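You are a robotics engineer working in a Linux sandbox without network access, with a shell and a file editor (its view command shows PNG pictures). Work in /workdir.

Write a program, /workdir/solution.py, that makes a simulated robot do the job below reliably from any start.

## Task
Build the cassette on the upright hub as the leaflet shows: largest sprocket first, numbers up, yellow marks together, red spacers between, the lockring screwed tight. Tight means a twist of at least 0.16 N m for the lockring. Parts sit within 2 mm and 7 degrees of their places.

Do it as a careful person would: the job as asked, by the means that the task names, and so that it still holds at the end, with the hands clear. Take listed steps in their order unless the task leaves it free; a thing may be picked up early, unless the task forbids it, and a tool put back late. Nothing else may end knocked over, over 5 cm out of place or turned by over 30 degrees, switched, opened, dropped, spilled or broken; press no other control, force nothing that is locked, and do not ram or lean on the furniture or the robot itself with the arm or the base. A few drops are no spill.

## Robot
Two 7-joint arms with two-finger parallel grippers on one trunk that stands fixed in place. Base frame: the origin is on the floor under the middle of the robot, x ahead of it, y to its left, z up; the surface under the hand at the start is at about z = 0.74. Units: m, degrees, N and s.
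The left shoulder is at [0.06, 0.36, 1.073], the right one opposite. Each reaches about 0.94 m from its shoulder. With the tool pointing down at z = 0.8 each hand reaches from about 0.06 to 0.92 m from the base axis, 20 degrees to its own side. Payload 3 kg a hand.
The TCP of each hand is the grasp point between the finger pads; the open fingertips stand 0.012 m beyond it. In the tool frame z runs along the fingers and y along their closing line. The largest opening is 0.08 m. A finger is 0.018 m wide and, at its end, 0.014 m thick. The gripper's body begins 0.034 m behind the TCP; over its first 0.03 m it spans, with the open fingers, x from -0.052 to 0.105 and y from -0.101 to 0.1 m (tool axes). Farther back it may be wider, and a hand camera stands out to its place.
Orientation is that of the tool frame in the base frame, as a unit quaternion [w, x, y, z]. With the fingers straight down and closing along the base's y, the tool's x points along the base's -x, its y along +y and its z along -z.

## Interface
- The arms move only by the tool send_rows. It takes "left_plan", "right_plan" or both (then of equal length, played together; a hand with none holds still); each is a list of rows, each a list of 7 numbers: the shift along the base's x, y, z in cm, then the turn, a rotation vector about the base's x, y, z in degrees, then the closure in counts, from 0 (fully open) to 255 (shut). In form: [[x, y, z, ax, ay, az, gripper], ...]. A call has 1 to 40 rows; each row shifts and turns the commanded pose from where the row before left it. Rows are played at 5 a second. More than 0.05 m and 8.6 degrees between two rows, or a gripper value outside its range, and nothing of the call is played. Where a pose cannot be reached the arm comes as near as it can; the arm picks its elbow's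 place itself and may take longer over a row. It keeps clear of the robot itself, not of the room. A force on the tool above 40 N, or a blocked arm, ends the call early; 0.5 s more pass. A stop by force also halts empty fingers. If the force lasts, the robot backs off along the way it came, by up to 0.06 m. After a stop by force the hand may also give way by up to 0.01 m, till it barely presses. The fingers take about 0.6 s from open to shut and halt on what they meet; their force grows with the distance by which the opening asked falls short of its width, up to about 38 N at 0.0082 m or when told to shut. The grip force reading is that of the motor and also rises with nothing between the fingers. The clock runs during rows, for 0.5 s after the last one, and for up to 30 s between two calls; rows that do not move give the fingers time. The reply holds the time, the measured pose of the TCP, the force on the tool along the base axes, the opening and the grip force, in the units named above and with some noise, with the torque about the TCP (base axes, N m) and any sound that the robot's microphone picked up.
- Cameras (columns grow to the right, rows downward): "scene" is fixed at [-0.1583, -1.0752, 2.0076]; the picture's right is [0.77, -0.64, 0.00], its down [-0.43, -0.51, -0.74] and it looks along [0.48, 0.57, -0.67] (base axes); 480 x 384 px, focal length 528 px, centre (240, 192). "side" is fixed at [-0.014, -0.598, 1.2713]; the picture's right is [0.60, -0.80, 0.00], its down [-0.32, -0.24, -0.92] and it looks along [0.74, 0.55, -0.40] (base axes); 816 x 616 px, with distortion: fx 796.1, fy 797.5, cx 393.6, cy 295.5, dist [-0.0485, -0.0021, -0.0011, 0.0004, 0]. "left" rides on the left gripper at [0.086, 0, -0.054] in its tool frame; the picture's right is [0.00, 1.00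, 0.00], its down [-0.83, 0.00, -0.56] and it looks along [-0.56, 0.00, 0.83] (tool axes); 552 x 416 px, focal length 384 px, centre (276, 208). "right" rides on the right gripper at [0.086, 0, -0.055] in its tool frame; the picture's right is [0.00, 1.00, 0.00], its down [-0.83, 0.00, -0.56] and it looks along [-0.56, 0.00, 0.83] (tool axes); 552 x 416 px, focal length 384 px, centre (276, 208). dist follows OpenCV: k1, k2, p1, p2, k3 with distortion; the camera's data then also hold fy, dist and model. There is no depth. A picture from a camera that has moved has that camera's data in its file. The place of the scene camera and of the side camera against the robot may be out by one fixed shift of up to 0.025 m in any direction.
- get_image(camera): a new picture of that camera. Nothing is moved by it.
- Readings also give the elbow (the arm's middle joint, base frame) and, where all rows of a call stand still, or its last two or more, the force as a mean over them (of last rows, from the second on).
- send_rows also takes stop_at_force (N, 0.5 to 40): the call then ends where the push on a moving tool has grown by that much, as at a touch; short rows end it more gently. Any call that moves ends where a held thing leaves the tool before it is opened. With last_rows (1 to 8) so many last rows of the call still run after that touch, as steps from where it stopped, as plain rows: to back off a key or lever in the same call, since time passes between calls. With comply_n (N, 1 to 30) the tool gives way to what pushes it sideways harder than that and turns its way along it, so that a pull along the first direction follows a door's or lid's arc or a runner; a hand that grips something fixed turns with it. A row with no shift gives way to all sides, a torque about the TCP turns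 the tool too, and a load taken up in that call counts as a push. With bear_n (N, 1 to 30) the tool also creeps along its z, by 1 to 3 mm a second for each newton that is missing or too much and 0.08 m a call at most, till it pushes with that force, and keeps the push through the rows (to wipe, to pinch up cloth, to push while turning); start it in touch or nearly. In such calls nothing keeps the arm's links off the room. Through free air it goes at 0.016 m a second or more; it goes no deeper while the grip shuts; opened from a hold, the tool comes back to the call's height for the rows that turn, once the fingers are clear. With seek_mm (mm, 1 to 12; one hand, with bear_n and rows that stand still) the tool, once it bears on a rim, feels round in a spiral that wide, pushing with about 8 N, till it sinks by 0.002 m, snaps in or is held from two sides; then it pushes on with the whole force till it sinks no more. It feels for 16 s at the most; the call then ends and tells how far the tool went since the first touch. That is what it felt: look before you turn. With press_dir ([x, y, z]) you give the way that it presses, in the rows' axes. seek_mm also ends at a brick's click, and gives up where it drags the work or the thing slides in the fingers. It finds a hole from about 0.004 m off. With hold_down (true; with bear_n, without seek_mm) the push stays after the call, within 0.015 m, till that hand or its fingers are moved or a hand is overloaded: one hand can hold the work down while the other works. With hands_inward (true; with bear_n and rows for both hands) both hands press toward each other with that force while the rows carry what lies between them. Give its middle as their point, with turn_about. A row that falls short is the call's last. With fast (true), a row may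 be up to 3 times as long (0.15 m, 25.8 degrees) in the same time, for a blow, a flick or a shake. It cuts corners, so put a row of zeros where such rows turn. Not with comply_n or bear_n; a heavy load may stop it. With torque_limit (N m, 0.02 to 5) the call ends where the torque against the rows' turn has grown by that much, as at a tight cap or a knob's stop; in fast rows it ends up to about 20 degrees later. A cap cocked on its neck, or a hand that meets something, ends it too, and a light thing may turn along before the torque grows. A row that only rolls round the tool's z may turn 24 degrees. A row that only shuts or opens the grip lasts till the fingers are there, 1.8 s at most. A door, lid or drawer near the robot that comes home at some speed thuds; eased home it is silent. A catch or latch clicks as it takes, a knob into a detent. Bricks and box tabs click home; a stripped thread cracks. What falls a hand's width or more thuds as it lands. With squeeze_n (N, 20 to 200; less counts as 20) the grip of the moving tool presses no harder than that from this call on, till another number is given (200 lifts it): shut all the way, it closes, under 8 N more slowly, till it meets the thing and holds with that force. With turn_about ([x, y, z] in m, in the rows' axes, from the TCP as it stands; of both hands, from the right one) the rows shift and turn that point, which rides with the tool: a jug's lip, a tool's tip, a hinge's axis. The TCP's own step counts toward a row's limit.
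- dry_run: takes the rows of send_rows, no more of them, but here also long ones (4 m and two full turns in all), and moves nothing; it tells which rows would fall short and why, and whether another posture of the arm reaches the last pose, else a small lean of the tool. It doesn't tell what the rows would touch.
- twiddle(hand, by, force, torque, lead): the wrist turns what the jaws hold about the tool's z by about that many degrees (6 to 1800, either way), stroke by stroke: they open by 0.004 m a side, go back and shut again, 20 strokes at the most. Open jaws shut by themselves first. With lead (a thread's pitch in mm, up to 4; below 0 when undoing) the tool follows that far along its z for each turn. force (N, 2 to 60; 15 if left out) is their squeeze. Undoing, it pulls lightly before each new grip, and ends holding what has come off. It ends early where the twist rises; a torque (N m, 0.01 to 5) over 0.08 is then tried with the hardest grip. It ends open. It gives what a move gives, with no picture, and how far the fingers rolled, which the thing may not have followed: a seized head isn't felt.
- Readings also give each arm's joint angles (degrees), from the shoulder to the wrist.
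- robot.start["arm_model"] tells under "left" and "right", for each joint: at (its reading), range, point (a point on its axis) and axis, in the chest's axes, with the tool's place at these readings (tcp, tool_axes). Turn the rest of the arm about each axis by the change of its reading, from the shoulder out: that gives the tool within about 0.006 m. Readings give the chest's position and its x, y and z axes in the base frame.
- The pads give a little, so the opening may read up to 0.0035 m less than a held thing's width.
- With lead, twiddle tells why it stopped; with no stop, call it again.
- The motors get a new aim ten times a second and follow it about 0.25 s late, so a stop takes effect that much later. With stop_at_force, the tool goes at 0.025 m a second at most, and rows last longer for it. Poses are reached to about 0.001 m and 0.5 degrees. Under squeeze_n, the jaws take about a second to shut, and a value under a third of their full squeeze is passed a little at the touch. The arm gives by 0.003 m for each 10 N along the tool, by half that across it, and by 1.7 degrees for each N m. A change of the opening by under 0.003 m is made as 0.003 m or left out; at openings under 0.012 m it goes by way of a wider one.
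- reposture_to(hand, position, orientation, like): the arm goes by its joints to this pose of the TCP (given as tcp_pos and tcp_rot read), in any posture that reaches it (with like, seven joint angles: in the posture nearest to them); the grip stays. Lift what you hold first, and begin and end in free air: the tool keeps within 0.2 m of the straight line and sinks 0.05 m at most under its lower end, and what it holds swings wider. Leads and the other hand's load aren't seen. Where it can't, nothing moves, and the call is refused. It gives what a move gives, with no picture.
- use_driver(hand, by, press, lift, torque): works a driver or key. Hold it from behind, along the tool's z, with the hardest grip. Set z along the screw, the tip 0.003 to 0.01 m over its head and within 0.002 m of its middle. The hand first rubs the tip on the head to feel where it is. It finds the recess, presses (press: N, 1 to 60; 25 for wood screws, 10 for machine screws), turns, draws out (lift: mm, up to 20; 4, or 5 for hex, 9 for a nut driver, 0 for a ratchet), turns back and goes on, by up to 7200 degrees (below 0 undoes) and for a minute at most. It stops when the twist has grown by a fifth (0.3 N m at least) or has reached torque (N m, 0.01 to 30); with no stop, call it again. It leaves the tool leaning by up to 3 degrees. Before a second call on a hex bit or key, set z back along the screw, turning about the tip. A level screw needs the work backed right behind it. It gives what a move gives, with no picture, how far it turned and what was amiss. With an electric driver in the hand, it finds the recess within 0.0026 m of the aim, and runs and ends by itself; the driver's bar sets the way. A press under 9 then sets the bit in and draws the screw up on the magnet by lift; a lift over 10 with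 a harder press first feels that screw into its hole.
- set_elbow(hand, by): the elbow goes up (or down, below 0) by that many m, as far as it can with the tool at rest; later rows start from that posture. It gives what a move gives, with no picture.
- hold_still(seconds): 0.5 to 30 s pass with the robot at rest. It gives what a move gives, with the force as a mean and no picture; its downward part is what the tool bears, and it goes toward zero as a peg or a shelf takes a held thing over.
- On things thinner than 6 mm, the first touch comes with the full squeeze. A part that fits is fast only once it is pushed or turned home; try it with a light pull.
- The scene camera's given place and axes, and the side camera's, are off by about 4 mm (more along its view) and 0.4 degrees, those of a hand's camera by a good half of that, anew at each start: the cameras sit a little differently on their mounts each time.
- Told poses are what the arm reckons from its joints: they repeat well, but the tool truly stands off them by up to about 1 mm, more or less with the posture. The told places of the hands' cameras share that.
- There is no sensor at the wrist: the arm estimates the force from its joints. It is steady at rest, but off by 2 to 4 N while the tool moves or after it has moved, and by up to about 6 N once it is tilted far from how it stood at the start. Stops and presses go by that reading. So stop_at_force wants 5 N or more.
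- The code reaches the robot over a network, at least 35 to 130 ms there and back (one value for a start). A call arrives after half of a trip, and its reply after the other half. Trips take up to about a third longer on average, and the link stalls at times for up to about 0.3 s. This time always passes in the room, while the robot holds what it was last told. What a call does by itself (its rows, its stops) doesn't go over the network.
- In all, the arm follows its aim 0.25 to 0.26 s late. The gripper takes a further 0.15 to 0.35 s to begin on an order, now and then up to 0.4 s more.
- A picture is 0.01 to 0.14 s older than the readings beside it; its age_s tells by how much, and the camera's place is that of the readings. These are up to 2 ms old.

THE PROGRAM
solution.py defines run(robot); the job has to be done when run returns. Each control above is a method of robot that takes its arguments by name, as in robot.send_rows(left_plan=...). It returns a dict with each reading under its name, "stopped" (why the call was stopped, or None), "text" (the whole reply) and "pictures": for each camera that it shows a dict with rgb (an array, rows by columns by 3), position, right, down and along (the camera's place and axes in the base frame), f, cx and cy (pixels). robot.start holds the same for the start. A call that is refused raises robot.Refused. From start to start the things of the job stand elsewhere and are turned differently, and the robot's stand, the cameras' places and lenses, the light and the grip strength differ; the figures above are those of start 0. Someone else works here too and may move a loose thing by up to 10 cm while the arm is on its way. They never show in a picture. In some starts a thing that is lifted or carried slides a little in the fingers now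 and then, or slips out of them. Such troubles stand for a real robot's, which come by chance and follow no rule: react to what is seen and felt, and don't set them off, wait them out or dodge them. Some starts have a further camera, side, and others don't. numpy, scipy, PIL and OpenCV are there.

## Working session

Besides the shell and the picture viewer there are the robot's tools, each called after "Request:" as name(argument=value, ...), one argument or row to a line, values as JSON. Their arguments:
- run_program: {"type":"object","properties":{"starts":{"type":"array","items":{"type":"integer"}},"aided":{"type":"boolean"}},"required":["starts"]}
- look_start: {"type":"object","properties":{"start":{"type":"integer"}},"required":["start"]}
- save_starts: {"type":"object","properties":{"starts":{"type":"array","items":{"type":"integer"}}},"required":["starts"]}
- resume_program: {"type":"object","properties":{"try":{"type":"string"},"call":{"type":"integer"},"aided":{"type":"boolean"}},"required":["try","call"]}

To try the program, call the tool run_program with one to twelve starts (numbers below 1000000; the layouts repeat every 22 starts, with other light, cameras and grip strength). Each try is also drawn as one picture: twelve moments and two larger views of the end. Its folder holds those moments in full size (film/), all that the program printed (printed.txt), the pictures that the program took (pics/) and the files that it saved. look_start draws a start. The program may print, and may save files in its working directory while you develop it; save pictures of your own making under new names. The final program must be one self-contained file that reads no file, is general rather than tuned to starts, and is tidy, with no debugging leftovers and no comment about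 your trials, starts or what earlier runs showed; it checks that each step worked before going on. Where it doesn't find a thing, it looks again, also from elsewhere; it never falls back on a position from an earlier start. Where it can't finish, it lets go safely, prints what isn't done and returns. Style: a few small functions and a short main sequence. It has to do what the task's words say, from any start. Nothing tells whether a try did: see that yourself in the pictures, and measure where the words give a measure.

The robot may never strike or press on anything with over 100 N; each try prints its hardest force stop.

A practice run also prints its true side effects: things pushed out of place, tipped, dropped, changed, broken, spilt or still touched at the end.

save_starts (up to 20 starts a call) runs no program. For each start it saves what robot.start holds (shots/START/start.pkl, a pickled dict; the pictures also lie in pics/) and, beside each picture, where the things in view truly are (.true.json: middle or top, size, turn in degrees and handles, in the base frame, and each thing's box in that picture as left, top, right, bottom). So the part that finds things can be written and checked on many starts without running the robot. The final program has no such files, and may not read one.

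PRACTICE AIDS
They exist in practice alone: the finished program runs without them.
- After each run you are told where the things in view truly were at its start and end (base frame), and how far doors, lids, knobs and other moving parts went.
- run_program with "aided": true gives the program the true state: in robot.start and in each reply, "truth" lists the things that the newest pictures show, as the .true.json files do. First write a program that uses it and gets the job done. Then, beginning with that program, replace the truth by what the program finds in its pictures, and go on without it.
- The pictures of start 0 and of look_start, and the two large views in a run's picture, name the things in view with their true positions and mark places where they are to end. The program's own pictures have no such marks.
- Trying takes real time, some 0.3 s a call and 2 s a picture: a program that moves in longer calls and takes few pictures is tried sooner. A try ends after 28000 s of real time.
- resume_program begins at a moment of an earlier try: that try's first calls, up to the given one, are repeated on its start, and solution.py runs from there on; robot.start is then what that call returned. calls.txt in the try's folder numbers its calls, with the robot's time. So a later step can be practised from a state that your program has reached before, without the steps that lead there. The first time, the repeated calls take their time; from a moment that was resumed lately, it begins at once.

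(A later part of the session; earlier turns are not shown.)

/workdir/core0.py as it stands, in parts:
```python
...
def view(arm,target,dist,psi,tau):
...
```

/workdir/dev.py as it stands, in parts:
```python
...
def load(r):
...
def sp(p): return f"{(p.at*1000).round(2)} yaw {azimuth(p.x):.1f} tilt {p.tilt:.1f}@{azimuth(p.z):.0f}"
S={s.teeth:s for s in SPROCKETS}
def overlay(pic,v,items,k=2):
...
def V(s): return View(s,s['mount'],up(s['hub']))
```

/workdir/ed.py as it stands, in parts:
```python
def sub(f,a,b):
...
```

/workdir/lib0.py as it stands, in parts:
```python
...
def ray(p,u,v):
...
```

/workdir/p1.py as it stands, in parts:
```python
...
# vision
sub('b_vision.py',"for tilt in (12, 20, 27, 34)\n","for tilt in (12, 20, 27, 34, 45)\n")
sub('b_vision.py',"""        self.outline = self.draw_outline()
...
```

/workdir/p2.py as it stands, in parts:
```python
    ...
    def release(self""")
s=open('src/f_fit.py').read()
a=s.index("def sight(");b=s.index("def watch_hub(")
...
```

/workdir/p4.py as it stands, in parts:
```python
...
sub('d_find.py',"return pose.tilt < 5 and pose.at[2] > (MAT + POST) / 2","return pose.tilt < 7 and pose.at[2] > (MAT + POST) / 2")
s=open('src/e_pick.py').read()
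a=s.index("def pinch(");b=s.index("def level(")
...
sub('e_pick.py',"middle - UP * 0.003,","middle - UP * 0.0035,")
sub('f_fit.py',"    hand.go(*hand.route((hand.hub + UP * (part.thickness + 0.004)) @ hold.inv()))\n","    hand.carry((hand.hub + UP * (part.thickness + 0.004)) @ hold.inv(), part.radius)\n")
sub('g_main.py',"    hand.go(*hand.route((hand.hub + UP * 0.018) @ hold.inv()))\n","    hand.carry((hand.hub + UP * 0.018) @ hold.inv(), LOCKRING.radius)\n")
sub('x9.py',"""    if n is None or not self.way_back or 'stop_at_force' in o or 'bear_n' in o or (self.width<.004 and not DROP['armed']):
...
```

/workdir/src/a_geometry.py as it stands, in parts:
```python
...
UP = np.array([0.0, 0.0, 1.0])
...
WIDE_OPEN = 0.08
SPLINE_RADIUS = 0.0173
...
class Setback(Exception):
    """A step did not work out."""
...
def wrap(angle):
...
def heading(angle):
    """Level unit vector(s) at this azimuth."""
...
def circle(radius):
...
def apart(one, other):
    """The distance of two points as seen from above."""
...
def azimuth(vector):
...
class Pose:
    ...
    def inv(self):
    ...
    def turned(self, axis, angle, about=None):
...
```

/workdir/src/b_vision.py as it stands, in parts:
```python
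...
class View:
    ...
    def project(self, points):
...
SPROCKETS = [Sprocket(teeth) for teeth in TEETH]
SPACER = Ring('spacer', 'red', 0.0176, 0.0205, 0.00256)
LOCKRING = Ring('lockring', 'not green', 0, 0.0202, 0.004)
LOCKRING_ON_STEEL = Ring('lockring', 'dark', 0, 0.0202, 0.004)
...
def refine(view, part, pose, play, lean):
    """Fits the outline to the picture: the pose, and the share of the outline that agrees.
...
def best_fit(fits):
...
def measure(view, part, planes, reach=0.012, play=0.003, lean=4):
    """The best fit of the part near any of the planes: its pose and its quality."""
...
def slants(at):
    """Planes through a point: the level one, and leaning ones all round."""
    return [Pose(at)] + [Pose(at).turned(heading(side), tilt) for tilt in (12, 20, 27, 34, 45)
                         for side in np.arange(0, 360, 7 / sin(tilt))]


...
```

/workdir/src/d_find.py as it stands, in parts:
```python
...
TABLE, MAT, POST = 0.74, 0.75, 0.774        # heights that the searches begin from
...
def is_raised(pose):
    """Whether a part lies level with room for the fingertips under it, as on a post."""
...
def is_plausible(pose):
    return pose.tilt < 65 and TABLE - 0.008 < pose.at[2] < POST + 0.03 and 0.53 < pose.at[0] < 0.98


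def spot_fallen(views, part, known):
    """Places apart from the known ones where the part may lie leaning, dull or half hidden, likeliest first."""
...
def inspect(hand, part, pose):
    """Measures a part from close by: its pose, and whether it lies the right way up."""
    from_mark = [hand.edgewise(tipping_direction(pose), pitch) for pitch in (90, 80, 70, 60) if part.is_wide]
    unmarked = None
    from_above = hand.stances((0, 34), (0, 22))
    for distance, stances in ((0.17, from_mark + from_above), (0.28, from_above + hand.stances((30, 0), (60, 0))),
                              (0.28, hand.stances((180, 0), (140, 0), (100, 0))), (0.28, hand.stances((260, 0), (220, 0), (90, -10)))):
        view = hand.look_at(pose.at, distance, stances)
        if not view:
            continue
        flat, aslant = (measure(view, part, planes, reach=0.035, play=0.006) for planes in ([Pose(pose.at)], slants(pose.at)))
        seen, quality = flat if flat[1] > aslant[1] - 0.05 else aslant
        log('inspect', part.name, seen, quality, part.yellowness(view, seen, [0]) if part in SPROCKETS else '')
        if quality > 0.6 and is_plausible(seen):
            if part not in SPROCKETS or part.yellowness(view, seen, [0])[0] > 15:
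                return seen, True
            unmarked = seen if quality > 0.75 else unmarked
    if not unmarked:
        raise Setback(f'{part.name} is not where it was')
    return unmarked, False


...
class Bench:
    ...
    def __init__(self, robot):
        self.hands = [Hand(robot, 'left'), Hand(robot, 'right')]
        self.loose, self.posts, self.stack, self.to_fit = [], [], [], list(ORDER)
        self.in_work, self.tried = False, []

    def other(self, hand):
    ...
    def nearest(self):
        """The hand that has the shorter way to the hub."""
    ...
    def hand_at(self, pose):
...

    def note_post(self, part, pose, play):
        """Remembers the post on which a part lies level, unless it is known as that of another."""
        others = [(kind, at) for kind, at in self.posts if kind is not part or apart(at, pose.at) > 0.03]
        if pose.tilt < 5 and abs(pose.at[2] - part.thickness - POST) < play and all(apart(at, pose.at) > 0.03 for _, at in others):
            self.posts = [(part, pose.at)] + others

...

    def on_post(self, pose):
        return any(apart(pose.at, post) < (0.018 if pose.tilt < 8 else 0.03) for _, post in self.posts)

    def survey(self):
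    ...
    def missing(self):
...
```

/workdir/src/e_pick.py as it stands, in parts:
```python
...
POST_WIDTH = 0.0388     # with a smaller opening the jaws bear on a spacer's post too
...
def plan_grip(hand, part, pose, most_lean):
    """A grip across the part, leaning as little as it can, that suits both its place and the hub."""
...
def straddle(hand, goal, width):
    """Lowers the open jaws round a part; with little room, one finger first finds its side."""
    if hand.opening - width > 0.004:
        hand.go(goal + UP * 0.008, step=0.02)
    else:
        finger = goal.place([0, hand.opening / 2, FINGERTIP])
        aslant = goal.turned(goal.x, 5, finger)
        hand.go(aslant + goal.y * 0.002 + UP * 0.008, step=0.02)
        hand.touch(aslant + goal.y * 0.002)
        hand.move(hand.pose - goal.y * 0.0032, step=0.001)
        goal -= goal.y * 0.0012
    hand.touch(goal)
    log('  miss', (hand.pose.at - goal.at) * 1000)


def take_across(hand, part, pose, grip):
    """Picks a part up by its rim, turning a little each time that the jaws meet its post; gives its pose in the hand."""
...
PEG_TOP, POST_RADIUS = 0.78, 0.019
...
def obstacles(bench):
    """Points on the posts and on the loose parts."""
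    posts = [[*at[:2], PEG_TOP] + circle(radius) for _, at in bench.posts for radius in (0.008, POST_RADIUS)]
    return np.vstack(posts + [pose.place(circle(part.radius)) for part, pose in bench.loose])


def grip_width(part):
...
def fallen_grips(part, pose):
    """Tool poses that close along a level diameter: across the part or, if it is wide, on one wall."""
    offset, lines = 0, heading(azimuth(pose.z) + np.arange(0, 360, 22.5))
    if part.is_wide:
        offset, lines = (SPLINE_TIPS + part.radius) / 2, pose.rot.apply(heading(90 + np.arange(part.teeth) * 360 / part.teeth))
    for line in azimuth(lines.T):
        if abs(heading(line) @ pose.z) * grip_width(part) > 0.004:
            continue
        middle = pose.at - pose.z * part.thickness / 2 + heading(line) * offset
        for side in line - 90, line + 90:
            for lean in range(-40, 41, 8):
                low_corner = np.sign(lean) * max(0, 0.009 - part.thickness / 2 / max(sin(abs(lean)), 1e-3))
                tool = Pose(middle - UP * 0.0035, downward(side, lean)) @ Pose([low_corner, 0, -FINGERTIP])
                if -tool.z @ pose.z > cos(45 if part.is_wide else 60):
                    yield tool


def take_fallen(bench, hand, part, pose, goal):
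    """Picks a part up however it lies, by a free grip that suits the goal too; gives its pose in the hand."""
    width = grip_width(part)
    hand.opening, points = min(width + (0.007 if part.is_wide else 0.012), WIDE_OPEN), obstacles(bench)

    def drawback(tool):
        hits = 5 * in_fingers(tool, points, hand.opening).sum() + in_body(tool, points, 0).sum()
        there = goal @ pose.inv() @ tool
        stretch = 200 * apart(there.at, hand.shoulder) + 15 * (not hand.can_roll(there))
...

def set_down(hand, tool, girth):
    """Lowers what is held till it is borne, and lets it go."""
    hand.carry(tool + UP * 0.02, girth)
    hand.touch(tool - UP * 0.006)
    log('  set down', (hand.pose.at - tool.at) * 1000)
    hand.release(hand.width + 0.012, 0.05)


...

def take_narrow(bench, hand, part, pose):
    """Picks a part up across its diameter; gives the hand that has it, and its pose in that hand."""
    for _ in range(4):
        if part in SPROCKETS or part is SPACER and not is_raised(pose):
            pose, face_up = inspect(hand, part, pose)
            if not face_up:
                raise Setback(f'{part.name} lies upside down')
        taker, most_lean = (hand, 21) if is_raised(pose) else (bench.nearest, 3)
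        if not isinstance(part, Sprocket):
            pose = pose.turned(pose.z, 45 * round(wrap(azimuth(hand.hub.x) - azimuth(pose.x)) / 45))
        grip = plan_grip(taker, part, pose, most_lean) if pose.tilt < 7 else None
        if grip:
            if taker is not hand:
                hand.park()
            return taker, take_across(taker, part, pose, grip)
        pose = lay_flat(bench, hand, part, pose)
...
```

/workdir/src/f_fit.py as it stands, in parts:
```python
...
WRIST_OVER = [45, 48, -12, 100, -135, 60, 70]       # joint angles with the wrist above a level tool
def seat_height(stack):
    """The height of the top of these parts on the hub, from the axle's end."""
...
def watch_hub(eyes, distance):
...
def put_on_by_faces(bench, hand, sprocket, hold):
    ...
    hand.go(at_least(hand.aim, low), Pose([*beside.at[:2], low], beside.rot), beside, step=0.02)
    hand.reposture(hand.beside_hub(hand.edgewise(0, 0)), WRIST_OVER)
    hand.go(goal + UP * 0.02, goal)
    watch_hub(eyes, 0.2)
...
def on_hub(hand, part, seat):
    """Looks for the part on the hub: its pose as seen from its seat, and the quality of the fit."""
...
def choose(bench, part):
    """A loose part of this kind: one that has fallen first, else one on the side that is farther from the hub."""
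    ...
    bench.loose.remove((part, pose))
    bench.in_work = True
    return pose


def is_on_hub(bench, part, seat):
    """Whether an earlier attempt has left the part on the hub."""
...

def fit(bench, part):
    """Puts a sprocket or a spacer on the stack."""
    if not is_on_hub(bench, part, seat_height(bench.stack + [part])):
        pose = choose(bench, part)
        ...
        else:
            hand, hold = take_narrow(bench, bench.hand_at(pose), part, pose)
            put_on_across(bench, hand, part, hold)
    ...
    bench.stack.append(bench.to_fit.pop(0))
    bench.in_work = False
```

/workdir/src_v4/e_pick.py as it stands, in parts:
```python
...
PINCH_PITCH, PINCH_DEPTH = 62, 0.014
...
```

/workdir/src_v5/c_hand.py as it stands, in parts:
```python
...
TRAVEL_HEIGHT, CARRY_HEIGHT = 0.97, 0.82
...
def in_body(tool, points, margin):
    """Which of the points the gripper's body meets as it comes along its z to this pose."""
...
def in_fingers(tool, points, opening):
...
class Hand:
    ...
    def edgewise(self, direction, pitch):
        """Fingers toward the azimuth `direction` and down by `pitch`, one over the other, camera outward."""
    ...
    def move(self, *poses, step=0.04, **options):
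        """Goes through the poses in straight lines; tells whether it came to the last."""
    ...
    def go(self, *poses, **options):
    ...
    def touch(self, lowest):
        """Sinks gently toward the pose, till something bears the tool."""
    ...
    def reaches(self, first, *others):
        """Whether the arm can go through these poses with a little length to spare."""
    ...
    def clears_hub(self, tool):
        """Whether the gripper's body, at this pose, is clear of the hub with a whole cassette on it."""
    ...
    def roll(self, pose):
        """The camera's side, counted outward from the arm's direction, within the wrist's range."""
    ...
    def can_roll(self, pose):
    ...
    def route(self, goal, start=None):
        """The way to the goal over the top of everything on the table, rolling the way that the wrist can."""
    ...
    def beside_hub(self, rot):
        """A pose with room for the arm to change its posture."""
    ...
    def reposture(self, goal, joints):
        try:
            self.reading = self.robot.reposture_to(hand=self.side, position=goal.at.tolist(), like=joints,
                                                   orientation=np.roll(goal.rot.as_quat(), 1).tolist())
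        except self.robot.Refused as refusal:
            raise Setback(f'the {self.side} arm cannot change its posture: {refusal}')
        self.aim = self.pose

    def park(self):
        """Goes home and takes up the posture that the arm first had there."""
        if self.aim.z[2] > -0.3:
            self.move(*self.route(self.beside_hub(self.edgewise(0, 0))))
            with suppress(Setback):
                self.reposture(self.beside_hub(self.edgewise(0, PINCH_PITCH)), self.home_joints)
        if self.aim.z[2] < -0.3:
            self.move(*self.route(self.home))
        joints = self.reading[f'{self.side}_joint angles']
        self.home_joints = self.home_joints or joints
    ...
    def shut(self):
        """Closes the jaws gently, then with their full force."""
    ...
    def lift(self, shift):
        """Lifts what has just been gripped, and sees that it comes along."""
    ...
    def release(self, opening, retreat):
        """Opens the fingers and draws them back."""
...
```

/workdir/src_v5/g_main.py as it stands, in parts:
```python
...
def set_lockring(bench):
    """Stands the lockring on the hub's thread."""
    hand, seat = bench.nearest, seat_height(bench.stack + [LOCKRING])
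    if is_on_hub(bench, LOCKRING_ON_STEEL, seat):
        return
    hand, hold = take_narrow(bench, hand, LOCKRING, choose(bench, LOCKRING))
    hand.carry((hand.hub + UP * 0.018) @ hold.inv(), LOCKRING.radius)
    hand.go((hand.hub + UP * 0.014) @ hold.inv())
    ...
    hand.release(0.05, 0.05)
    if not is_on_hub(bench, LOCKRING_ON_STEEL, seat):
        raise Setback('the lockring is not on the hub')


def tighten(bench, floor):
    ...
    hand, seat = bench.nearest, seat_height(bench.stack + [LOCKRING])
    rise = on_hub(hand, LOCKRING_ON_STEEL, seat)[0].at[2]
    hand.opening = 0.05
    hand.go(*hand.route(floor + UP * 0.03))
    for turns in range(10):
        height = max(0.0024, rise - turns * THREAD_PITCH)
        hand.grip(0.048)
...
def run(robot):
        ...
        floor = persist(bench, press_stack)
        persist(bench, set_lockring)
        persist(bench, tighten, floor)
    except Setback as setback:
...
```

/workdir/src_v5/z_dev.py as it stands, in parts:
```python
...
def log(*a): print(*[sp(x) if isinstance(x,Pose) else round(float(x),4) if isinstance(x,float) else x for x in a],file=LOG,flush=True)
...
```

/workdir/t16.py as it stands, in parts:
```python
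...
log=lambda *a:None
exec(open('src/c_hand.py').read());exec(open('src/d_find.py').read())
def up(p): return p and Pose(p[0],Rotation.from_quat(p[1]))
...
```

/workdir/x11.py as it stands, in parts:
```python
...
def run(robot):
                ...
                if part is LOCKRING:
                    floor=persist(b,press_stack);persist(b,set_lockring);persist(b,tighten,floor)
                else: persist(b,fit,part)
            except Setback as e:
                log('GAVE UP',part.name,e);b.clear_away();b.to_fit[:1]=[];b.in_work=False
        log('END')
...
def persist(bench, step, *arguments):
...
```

```bash
cd /workdir; cp -r src src_v6; cat > e1.py <<'EOF'
from ed import sub
sub('b_vision.py','for tilt in (12, 20, 27, 34, 45)\n','for tilt in (12, 20, 27, 34, 45, 55, 65)\n')
sub('d_find.py','pose.tilt < 65 and','pose.tilt < 75 and')
# parking
sub('c_hand.py','''        try:
            self.reading = self.robot.reposture_to(hand=self.side, position=goal.at.tolist(), like=joints,
                                                   orientation=np.roll(goal.rot.as_quat(), 1).tolist())
        except self.robot.Refused as refusal:
            raise Setback(f'the {self.side} arm cannot change its posture: {refusal}')
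        self.aim = self.pose
''','''        """Goes to the pose by the joints; tells whether it came there."""
        with suppress(self.robot.Refused):
            self.reading = self.robot.reposture_to(hand=self.side, position=goal.at.tolist(), like=joints,
                                                   orientation=np.roll(goal.rot.as_quat(), 1).tolist())
        self.aim = self.pose
        return np.linalg.norm(self.pose.at - goal.at) < 0.01

    def withdraw(self, goal):
        """Follows the route to the goal, drawing in toward the shoulder where the arm is too stretched to rise."""
        for _ in range(4):
            if self.move(*self.route(goal)):
                return
            self.move(self.aim + 0.012 * (UP + heading(azimuth(self.shoulder - self.aim.at))))
''')
sub('c_hand.py','''            self.move(*self.route(self.beside_hub(self.edgewise(0, 0))))
            with suppress(Setback):
                self.reposture(self.beside_hub(self.edgewise(0, PINCH_PITCH)), self.home_joints)
        if self.aim.z[2] < -0.3:
            self.move(*self.route(self.home))
''','''            self.withdraw(self.beside_hub(self.edgewise(0, 0)))
            self.reposture(self.beside_hub(self.edgewise(0, PINCH_PITCH)), self.home_joints)
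        if self.aim.z[2] < -0.3:
            self.withdraw(self.home)
''')
sub('f_fit.py','''    hand.reposture(hand.beside_hub(hand.edgewise(0, 0)), WRIST_OVER)
''','''    if not hand.reposture(hand.beside_hub(hand.edgewise(0, 0)), WRIST_OVER) or hand.width < 0.0005:
        raise Setback(f'{sprocket.name} could not be brought level')
''')
# straddling on a flat top
sub('e_pick.py','''    if hand.opening - width > 0.004:
        hand.go(goal + UP * 0.008, step=0.02)
''','''    if abs(hand.opening - width) > 0.004:
        hand.go(goal + UP * 0.012, step=0.02)
''')
sub('e_pick.py','''        hand.go(aslant + goal.y * 0.002 + UP * 0.008, step=0.02)
        hand.touch(aslant + goal.y * 0.002)
        hand.move(hand.pose - goal.y * 0.0032, step=0.001)
        goal -= goal.y * 0.0012
''','''        hand.go(aslant + goal.y * 0.002 + UP * 0.012, step=0.02)
        hand.touch(aslant + goal.y * 0.002)
        goal += UP * (hand.aim.at[2] - aslant.at[2]) - goal.y * 0.0012
        hand.move(hand.aim - goal.y * 0.0032, step=0.001)
        hand.move(goal, step=0.002)
''')
sub('e_pick.py','''    """Points on the posts and on the loose parts."""
    posts = [[*at[:2], PEG_TOP] + circle(radius) for _, at in bench.posts for radius in (0.008, POST_RADIUS)]
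    return np.vstack(posts + [pose''','''    """Points on the posts, the loose parts and the hub's rim."""
    posts = [[*at[:2], PEG_TOP] + circle(radius) for _, at in bench.posts for radius in (0.008, POST_RADIUS)]
    return np.vstack([bench.nearest.hub.at + circle(SPLINE_RADIUS)] + posts + [pose''')
s=open('src/e_pick.py').read()
a=s.index('def take_fallen');b=s.index('def set_down')
s=s[:a]+'''def reach_for(bench, hand, part, pose, goal):
    """Brings the fingers to a fallen part, by a grip that is free and suits the part's goal too."""
    points, is_thin_and_flat = obstacles(bench), pose.tilt < 4 and part is not LOCKRING

    def drawback(tool):
        there = goal @ pose.inv() @ tool
        hits = 5 * in_fingers(tool, points, hand.opening).sum() + in_body(tool, points, 0).sum() + 200 * (not hand.clears_hub(there))
        stretch = 200 * apart(there.at, hand.shoulder) + 15 * (not hand.can_roll(there))
        tried = 20 * sum((tool.inv() @ other).rot.magnitude() < 0.5 and apart(tool.at, other.at) < 0.03 for other in bench.tried)
        lean = 3 * (180 - tool.tilt) * is_thin_and_flat + 40 * tool.z @ (UP + pose.z * part.is_wide)
        return hits + stretch + tried + lean

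    for tool in sorted(fallen_grips(part, pose), key=drawback):
        way_in = *hand.route(tool + tool.z * min(0.15, TRAVEL_HEIGHT - tool.at[2]) / tool.z[2]), tool - tool.z * 0.015
        if hand.can_roll(tool) and hand.clears_hub(tool) and hand.reaches(*way_in, tool):
            log('fallen grip', tool, 'hits', in_fingers(tool, points, hand.opening).sum(), in_body(tool, points, 0).sum())
            bench.tried.append(tool)
            hand.go(*way_in[:-1])
            hand.go(way_in[-1], step=0.01, stop_at_force=15)
            return straddle(hand, tool, grip_width(part))
    raise Setback(f'{part.name} is out of reach')


def take_fallen(bench, hand, part, pose, goal):
    """Picks a part up however it lies and takes it clear of the cassette; gives its pose in the hand."""
    width = grip_width(part)
    hand.opening = min(width + (0.007 if part.is_wide else 0.012), WIDE_OPEN)
    reach_for(bench, hand, part, pose, goal)
    hold = hand.pose.inv() @ pose
    hand.shut()
    log('  gripped', hand.width, width)
    on_post = not part.is_wide and bench.on_post(pose) and hand.width < POST_WIDTH
    if on_post or abs(hand.width - width) > (0.009 if part.is_wide else 0.005):
        hand.release(width + 0.012, 0.06)
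        raise Setback(f'{part.name} is not between the fingers')
    hand.lift(-hand.aim.z * 0.06)
    if is_plausible(pose):
        lacking = 0.1 + part.radius - apart((hand.aim @ hold).at, hand.hub.at)
        hand.go(hand.aim + heading(azimuth(pose.at - hand.hub.at)) * max(0, lacking))
    return hold


def drag_out(bench, hand, part, pose):
    """Draws a flat part a stretch round the hub's stand and toward the robot, by its bore; gives its new pose."""
    ahead, aside, _ = pose.at - hand.hub.at
    way = np.array([0, np.sign(aside), 0]) if ahead > 0 and abs(aside) < 0.07 else heading(180)
    length = 0.09 - abs(aside) if way[1] else min(0.07, ahead + np.sqrt(0.15 ** 2 - aside ** 2))
    hand.opening = 0
    reach_for(bench, hand, part, pose, pose + way * length)
    start = hand.aim
    hand.move(start + way * length, step=0.004, stop_at_force=10)
    pose += hand.aim.at - start.at - way * 0.01
    hand.move(hand.aim - hand.aim.z * 0.15)
    return pose


'''+s[b:]
a=s.index('def take_narrow')
s=s[:a]+'''def take_narrow(bench, part, pose):
    """Picks a part up across its diameter; gives the hand that has it, and its pose in that hand."""
    for _ in range(8):
        hand = bench.turn_to(bench.hand_at(pose))
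        if is_plausible(pose) and part is not LOCKRING and not (part is SPACER and is_raised(pose)):
            pose, face_up = inspect(hand, part, pose)
            if not face_up:
                raise Setback(f'{part.name} lies upside down')
        if not isinstance(part, Sprocket):
            pose = pose.turned(pose.z, 45 * round(wrap(azimuth(hand.hub.x) - azimuth(pose.x)) / 45))
        lies_level = pose.tilt < 7 and is_plausible(pose)
        if lies_level:
            taker, most_lean = (hand, 21) if is_raised(pose) else (bench.turn_to(bench.nearest), 3)
            if grip := plan_grip(taker, part, pose, most_lean):
                return taker, take_across(taker, part, pose, grip)
        under_hub = lies_level and apart(pose.at, hand.hub.at) < 0.125 and part is not LOCKRING
        pose = (drag_out if under_hub else lay_flat)(bench, bench.turn_to(hand), part, pose)
    raise Setback(f'{part.name} does not come to lie where it can be taken')
'''
open('src/e_pick.py','w').write(s)
sub('d_find.py','''        self.in_work, self.tried = False, []
''','''        self.tried = []
''')
sub('d_find.py','''    def note_post(''','''    def turn_to(self, hand):
        """The hand, once the other one is out of its way."""
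        if apart(self.other(hand).aim.at, self.other(hand).home.at) > 0.02:
            self.other(hand).park()
        return hand

    def note_post(''')
sub('f_fit.py','''    bench.in_work = True
''','')
sub('f_fit.py','''    bench.in_work = False
''','')
s=open('src/f_fit.py').read()
a=s.index('def is_on_hub');b=s.index('def fit(')
s=s[:a]+'''def is_on_hub(bench, part, look):
    """Whether a part that is nowhere on the table is on the hub already; one that lies astray there counts as loose."""
    if not bench.missing()[part]:
        return False
    hand, seat = bench.nearest, seat_height(bench.stack + [part])
    error, quality = on_hub(hand, look, seat)
    centred = np.hypot(*error.at[:2]) < 0.003 and (part not in SPROCKETS or abs(azimuth(error.x)) < 5)
    if quality < 0.6 or not centred:
        planes = [plane for height in np.linspace(seat, 0.008, 4) for plane in slants(hand.hub.at + UP * height) if plane.tilt < 50]
        pose, fit_astray = measure(watch_hub(hand, 0.2), look, planes, reach=0.05, play=0.006, lean=8)
        log('astray', hand.hub.inv() @ pose, fit_astray)
        bench.loose += [(part, pose)] * (fit_astray > 0.55)
    hand.park()
    return quality >= 0.6 and centred


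'''+s[b:]
open('src/f_fit.py','w').write(s)
sub('f_fit.py','''is_on_hub(bench, part, seat_height(bench.stack + [part])):''','''is_on_hub(bench, part, part):''')
sub('f_fit.py','take_narrow(bench, bench.hand_at(pose), part, pose)','take_narrow(bench, part, pose)')
sub('g_main.py','''    hand, seat = bench.nearest, seat_height(bench.stack + [LOCKRING])
    if is_on_hub(bench, LOCKRING_ON_STEEL, seat):
        return
    hand, hold = take_narrow(bench, hand, LOCKRING, choose(bench, LOCKRING))
''','''    hand, hold = take_narrow(bench, LOCKRING, choose(bench, LOCKRING))
''')
sub('g_main.py','''    if not is_on_hub(bench, LOCKRING_ON_STEEL, seat):
        raise Setback('the lockring is not on the hub')
''','')
sub('g_main.py','''    rise = on_hub(hand, LOCKRING_ON_STEEL, seat)[0].at[2]
''','''    if not is_on_hub(bench, LOCKRING, LOCKRING_ON_STEEL):
        set_lockring(bench)
    error, quality = on_hub(bench.turn_to(hand), LOCKRING_ON_STEEL, seat)
    if quality < 0.6 or np.hypot(*error.at[:2]) > 0.003:
        raise Setback('the lockring does not stand on the thread')
''')
sub('g_main.py','max(0.0024, rise - turns','max(0.0024, error.at[2] - turns')
sub('g_main.py','''        persist(bench, set_lockring)
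''','')
EOF
python e1.py; sed -i 's/persist(b,set_lockring);//; s/;b.in_work=False//' x11.py x9.py; python mk.py x11.py
cat > t19.py <<'EOF'
from dev import *
exec(open('src/c_hand.py').read());exec(open('src/d_find.py').read())
s=load('043_start9')
def astray(k,part,seat):
    v=V(s[k]);hub=v.hub;t=time.time()
    planes=[p for h in np.linspace(seat,.008,4) for p in slants(hub.at+UP*h) if p.tilt<50]
    p,q=measure(v,part,planes,reach=.05,play=.006,lean=8);print(k,part.name,sp(hub.inv()@p),round(q,2),round(time.time()-t,1))
for k in 271,284: astray(k,S[14],-.015)
astray(213,S[16],-.017);astray(165,S[18],-.02);astray(86,SPACER,-.026)
for k in range(115,123):
    v=V(s[k]);ray=v.axes[:,2];at=v.at+ray*(POST-v.at[2])/ray[2]
    print(k,[sp(p) for p in spot_fallen([(v,at)],SPACER,[]) if p.tilt>10])
EOF
python t19.py
```

```text
271 sprocket 14 [ 6.31  4.52 -4.39] yaw -22.2 tilt 24.3@36 0.86 7.3
284 sprocket 14 [ 6.15  4.42 -3.93] yaw -22.2 tilt 24.1@36 0.83 6.1
213 sprocket 16 [-35.24  -0.04 -16.85] yaw 180.0 tilt 45.9@180 0.35 6.3
165 sprocket 18 [ -8.2   28.98 -30.21] yaw -167.7 tilt 38.9@124 0.33 8.0
86 spacer [ -6.29  50.35 -23.57] yaw 177.1 tilt 31.6@19 0.23 3.4
115 ['[609.49 369.17 774.99] yaw -0.8 tilt 14.7@32', '[609.66 296.01 777.94] yaw -3.7 tilt 41.8@76', '[609.47 221.26 776.81] yaw -4.6 tilt 62.3@81']
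116 ['[896.31  93.31 774.62] yaw 1.8 tilt 33.9@-73']
117 []
118 ['[609.96 219.85 774.96] yaw -27.4 tilt 69.9@38']
119 []
120 ['[ 659.71 -180.74  768.05] yaw 3.5 tilt 26.2@12']
121 ['[ 658.09 -180.23  768.52] yaw -0.5 tilt 12.5@-115']
122 ['[ 658.67 -178.64  767.36] yaw 3.2 tilt 37.8@105']
```

```bash
cd /workdir; cat > t20.py <<'EOF'
from dev import *
exec(open('src/c_hand.py').read());exec(open('src/d_find.py').read())
s=load('043_start9')
def mirror(view,pose):
    return pose.turned((pose.at-view.at)/np.linalg.norm(pose.at-view.at),180)
at=np.array([.659,-.18,.768]);ims=[]
for k,k2 in (120,122),(121,122),(122,120),(124,120),(124,122):
    v=V(s[k]);p,q=measure(v,SPACER,slants(at),reach=.035,play=.006);print(k,sp(p),round(q,2))
    for c in p,mirror(v,p):
        a,qa=refine(v,SPACER,c,.003,4);b,qb=refine(V(s[k2]),SPACER,a,.003,4);print('    ',sp(a),round(qa,2),'|',k2,sp(b),round(qb,2))
    u=v.project(at).astype(int);im=overlay(s[k],v,[(SPACER,a)],5);ims.append(cv2.getRectSubPix(im,(400,400),(u*5.).tolist()))
cv2.imwrite('v/a.png',np.hstack(ims[:4])[...,::-1])
EOF
python t20.py
```

```text
120 [ 659.37 -181.75  766.25] yaw 23.8 tilt 62.8@-40 0.98
     [ 659.26 -181.7   766.13] yaw 23.8 tilt 62.6@-39 0.98 | 122 [ 660.42 -180.99  766.93] yaw 22.4 tilt 62.2@-41 0.97
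     [ 658.53 -180.28  766.66] yaw -165.0 tilt 26.7@10 0.98 | 122 [ 663.34 -184.55  767.69] yaw -166.0 tilt 19.1@-1 0.27
121 [ 658.1  -180.24  768.55] yaw -0.6 tilt 12.5@-115 1.0
     [ 658.11 -180.26  768.58] yaw -0.6 tilt 12.5@-115 1.0 | 122 [ 658.33 -178.62  766.46] yaw -2.0 tilt 37.3@106 0.95
     [ 659.89 -181.36  767.96] yaw -153.5 tilt 63.0@-42 1.0 | 122 [ 660.58 -180.98  767.31] yaw -153.5 tilt 62.3@-41 0.99
122 [ 660.57 -180.98  767.3 ] yaw 22.4 tilt 62.3@-41 0.98
     [ 660.56 -180.98  767.26] yaw 22.4 tilt 62.2@-41 0.98 | 120 [ 659.44 -181.77  766.34] yaw 23.8 tilt 62.7@-40 0.98
     [ 658.63 -178.64  767.25] yaw -162.8 tilt 37.8@105 0.98 | 120 [ 661.15 -181.31  769.75] yaw 177.9 tilt 25.6@16 0.97
124 [ 660.7  -182.12  766.45] yaw 22.4 tilt 61.8@-40 0.86
     [ 660.69 -182.14  766.42] yaw 22.4 tilt 61.8@-40 0.86 | 120 [ 659.27 -181.7   766.15] yaw 23.7 tilt 62.6@-40 0.97
     [ 658.46 -179.81  765.09] yaw -150.0 tilt 79.9@118 0.78 | 120 [ 659.87 -181.2   767.86] yaw -135.8 tilt 115.2@139 0.92
124 [ 660.7  -182.12  766.45] yaw 22.4 tilt 61.8@-40 0.86
     [ 660.69 -182.14  766.42] yaw 22.4 tilt 61.8@-40 0.86 | 122 [ 660.42 -181.    766.93] yaw 22.3 tilt 62.2@-41 0.97
     [ 658.46 -179.81  765.09] yaw -150.0 tilt 79.9@118 0.78 | 122 [ 651.15 -195.69  765.41] yaw -149.6 tilt 81.5@119 0.17
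```

View /workdir/v/a.png

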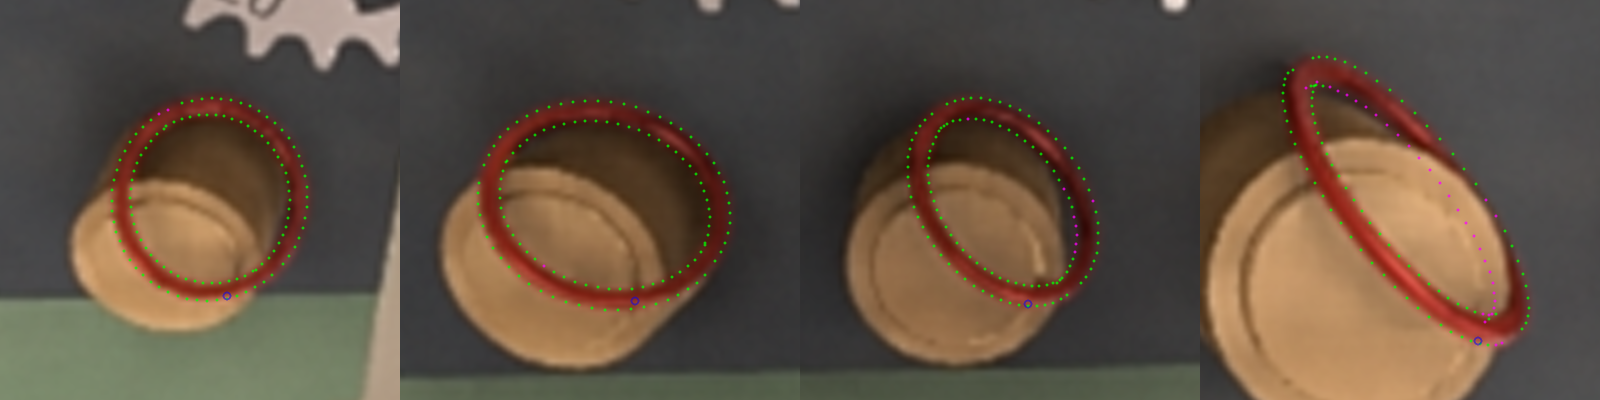

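```bash
cd /workdir; cat > e1.py <<'EOF'
from ed import sub
sub('d_find.py','''    unmarked = None
    from_above''','''    unmarked, twins = None, ()
    from_above''')
sub('d_find.py','''            continue
        flat, aslant''','''            continue
        if twins:
            log('twins', *[f'{sp(p)} {q:.2f}' for p, q in (refine(view, part, twin, 0.003, 0.01) for twin in twins)])
            return best_fit(refine(view, part, twin, 0.003, 0.01) for twin in twins)[0], True
        flat, aslant''')
sub('d_find.py','''            if part not in SPROCKETS or part''','''            if part not in SPROCKETS and seen.tilt > 7:     # a leaning ring looks the same in two poses
                twins = seen, seen.turned((seen.at - view.at) / np.linalg.norm(seen.at - view.at), 180)
            elif part not in SPROCKETS or part''')
sub('d_find.py','''    def on_post(self, pose):
        return any(apart(pose.at, post) < (0.018 if pose.tilt < 8 else 0.03) for _, post in self.posts)
''','''    def on_post(self, pose, play=0.018):
        return any(apart(pose.at, post) < (play if pose.tilt < 8 else 0.03) for _, post in self.posts)
''')
sub('e_pick.py','''        if is_plausible(pose) and part is not LOCKRING and not (part is SPACER and is_raised(pose)):
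''','''        undisturbed = pose.tilt < 7 and (part is LOCKRING or part is SPACER and bench.on_post(pose, 0.006))
        if is_plausible(pose) and not undisturbed:
''')
EOF
python e1.py; python mk.py x11.py
```

```text
(no output)
```

Request:
run_program(
  starts=[9,10,12],
)

```text
start 9: the program ran to its end; ended at 2634 s after 2332 calls; force stops 11, the hardest at 62 N; side effects: none; picture: runs/046_start9/film.png
truly, at the start (base frame, m): cassette sprocket middle [0.833, 0.422, 0.775], turned -69.0 degrees; cassette sprocket middle [0.832, 0.262, 0.775], turned -69.0 degrees; cassette sprocket middle [0.708, 0.45, 0.775], turned -89.0 degrees; cassette sprocket middle [0.707, 0.344, 0.775], turned -105.0 degrees; cassette sprocket middle [0.707, 0.232, 0.775], turned -121.0 degrees; spacer ring middle [0.61, 0.445, 0.775], turned -90.0 degrees; spacer ring middle [0.609, 0.37, 0.775], turned -90.0 degrees; spacer ring middle [0.609, 0.295, 0.775], turned -90.0 degrees; spacer ring middle [0.609, 0.22, 0.775], turned -90.0 degrees; cassette sprocket middle [0.872, -0.198, 0.775], turned -97.0 degrees; cassette sprocket middle [0.875, -0.358, 0.775], turned -95.0 degrees; cassette sprocket middle [0.741, -0.211, 0.775], turned -121.0 degrees; cassette sprocket middle [0.749, -0.351, 0.775], turned -120.0 degrees; spacer ring middle [0.648, -0.17, 0.775], turned -89.0 degrees; spacer ring middle [0.649, -0.245, 0.775], turned -89.0 degrees; spacer ring middle [0.651, -0.32, 0.775], turned -89.0 degrees
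truly, at the end (base frame, m): cassette sprocket middle [0.768, 0.035, 0.865], turned -90.0 degrees; cassette sprocket middle [0.768, 0.035, 0.878], turned -89.0 degrees; cassette sprocket middle [0.71, 0.449, 0.776], turned -101.0 degrees; cassette sprocket middle [0.768, 0.035, 0.886], turned -90.0 degrees; cassette sprocket middle [0.767, 0.037, 0.899], turned -83.0 degrees; spacer ring middle [0.768, 0.035, 0.884], turned -90.0 degrees; spacer ring middle [0.768, 0.035, 0.888], turned -91.0 degrees; spacer ring middle [0.918, 0.111, 0.741], turned 137.0 degrees; spacer ring middle [0.768, 0.035, 0.893], turned -89.0 degrees; cassette sprocket middle [0.768, 0.035, 0.874], turned -90.0 degrees; cassette sprocket middle [0.768, 0.035, 0.869], turned -89.0 degrees; cassette sprocket middle [0.768, 0.035, 0.882], turned -89.0 degrees; cassette sprocket middle [0.768, 0.035, 0.89], turned -89.0 degrees; spacer ring middle [0.768, 0.035, 0.876], turned -89.0 degrees; spacer ring middle [0.768, 0.035, 0.88], turned 122.0 degrees; spacer ring middle [0.768, 0.035, 0.871], turned -90.0 degrees

start 10: the program crashed; ended at 836 s after 593 calls; force stops 0; side effects: none; picture: runs/046_start10/film.png
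truly, at the start (base frame, m): cassette sprocket middle [0.859, 0.485, 0.775], turned -71.0 degrees; cassette sprocket middle [0.853, 0.325, 0.775], turned -71.0 degrees; cassette sprocket middle [0.735, 0.517, 0.775], turned -91.0 degrees; cassette sprocket middle [0.731, 0.411, 0.775], turned -107.0 degrees; cassette sprocket middle [0.726, 0.3, 0.775], turned -123.0 degrees; spacer ring middle [0.637, 0.516, 0.775], turned -92.0 degrees; spacer ring middle [0.634, 0.441, 0.775], turned -92.0 degrees; spacer ring middle [0.631, 0.366, 0.775], turned -92.0 degrees; spacer ring middle [0.628, 0.291, 0.775], turned -92.0 degrees; cassette sprocket middle [0.837, -0.139, 0.775], turned -101.0 degrees; cassette sprocket middle [0.828, -0.299, 0.775], turned -100.0 degrees; cassette sprocket middle [0.705, -0.142, 0.775], turned -125.0 degrees; cassette sprocket middle [0.704, -0.282, 0.775], turned -125.0 degrees; spacer ring middle [0.616, -0.094, 0.775], turned -93.0 degrees; spacer ring middle [0.612, -0.169, 0.775], turned -93.0 degrees; spacer ring middle [0.608, -0.244, 0.775], turned -93.0 degrees
truly, at the end (base frame, m): cassette sprocket middle [0.768, 0.085, 0.865], turned -90.0 degrees; cassette sprocket middle [0.768, 0.085, 0.878], turned -89.0 degrees; cassette sprocket middle [0.735, 0.517, 0.775], turned -91.0 degrees; cassette sprocket middle [0.731, 0.411, 0.775], turned -107.0 degrees; cassette sprocket middle [0.727, 0.3, 0.775], turned -123.0 degrees; spacer ring middle [0.637, 0.516, 0.775], turned -92.0 degrees; spacer ring middle [0.634, 0.441, 0.775], turned -92.0 degrees; spacer ring middle [0.631, 0.366, 0.775], turned -92.0 degrees; spacer ring middle [0.628, 0.291, 0.775], turned -92.0 degrees; cassette sprocket middle [0.768, 0.085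, 0.874], turned -90.0 degrees; cassette sprocket middle [0.768, 0.085, 0.869], turned -90.0 degrees; cassette sprocket middle [0.705, -0.142, 0.775], turned -125.0 degrees; cassette sprocket middle [0.704, -0.282, 0.775], turned -125.0 degrees; spacer ring middle [0.768, 0.085, 0.876], turned -88.0 degrees; spacer ring middle [0.768, 0.085, 0.867], turned -90.0 degrees; spacer ring middle [0.768, 0.085, 0.871], turned -90.0 degrees
Traceback (most recent call last):
  File "solution.py", line 1440, in run
    else: persist(b,fit,part)
          ~~~~~~~^^^^^^^^^^^^
  File "solution.py", line 1448, in persist
    return step(bench, *arguments)
  File "solution.py", line 1292, in fit
    if not is_on_hub(bench, part, part):
           ~~~~~~~~~^^^^^^^^^^^^^^^^^^^
  File "solution.py", line 1285, in is_on_hub
    bench.loose += [(part, pose)] * (fit_astray > 0.55)
                   ~~~~~~~~~~~~~~~^~~~~~~~~~~~~~~~~~~~~
TypeError: can't multiply sequence by non-int of type 'numpy.bool'

start 12: the program ran to its end; ended at 2311 s after 1304 calls; force stops 3, the hardest at 41 N; side effects: none; picture: runs/046_start12/film.png
truly, at the start (base frame, m): cassette sprocket middle [0.828, 0.416, 0.775], turned -70.0 degrees; cassette sprocket middle [0.825, 0.256, 0.775], turned -69.0 degrees; cassette sprocket middle [0.703, 0.446, 0.775], turned -90.0 degrees; cassette sprocket middle [0.702, 0.34, 0.775], turned -106.0 degrees; cassette sprocket middle [0.7, 0.228, 0.775], turned -122.0 degrees; spacer ring middle [0.605, 0.442, 0.775], turned -91.0 degrees; spacer ring middle [0.604, 0.367, 0.775], turned -91.0 degrees; spacer ring middle [0.603, 0.292, 0.775], turned -91.0 degrees; spacer ring middle [0.602, 0.217, 0.775], turned -91.0 degrees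; cassette sprocket middle [0.868, -0.203, 0.775], turned -100.0 degrees; cassette sprocket middle [0.864, -0.363, 0.775], turned -98.0 degrees; cassette sprocket middle [0.737, -0.209, 0.775], turned -123.0 degrees; cassette sprocket middle [0.739, -0.35, 0.775], turned -123.0 degrees; spacer ring middle [0.646, -0.164, 0.775], turned -92.0 degrees; spacer ring middle [0.644, -0.239, 0.775], turned -92.0 degrees; spacer ring middle [0.642, -0.314, 0.775], turned -92.0 degrees
truly, at the end (base frame, m): cassette sprocket middle [0.768, 0.035, 0.865], turned -90.0 degrees; cassette sprocket middle [0.768, 0.035, 0.878], turned -90.0 degrees; cassette sprocket middle [0.711, 0.399, 0.751], turned -90.0 degrees; cassette sprocket middle [0.768, 0.035, 0.886], turned -90.0 degrees; cassette sprocket middle [0.768, 0.035, 0.894], turned -90.0 degrees; spacer ring middle [0.768, 0.035, 0.892], turned -84.0 degrees; spacer ring middle [0.768, 0.035, 0.888], turned -85.0 degrees; spacer ring middle [0.768, 0.035, 0.884], turned -79.0 degrees; spacer ring middle [0.768, 0.035, 0.897], turned -129.0 degrees; cassette sprocket middle [0.769, 0.035, 0.874], turned -90.0 degrees; cassette sprocket middle [0.768, 0.035, 0.869], turned -90.0 degrees; cassette sprocket middle [0.768, 0.035, 0.882], turned -89.0 degrees; cassette sprocket middle [0.768, 0.035, 0.89], turned -90.0 degrees; spacer ring middle [0.768, 0.035, 0.88], turned -87.0 degrees; spacer ring middle [0.768, 0.035, 0.871], turned -89.0 degrees; spacer ring middle [0.768, 0.035, 0.867], turned -84.0 degrees
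```

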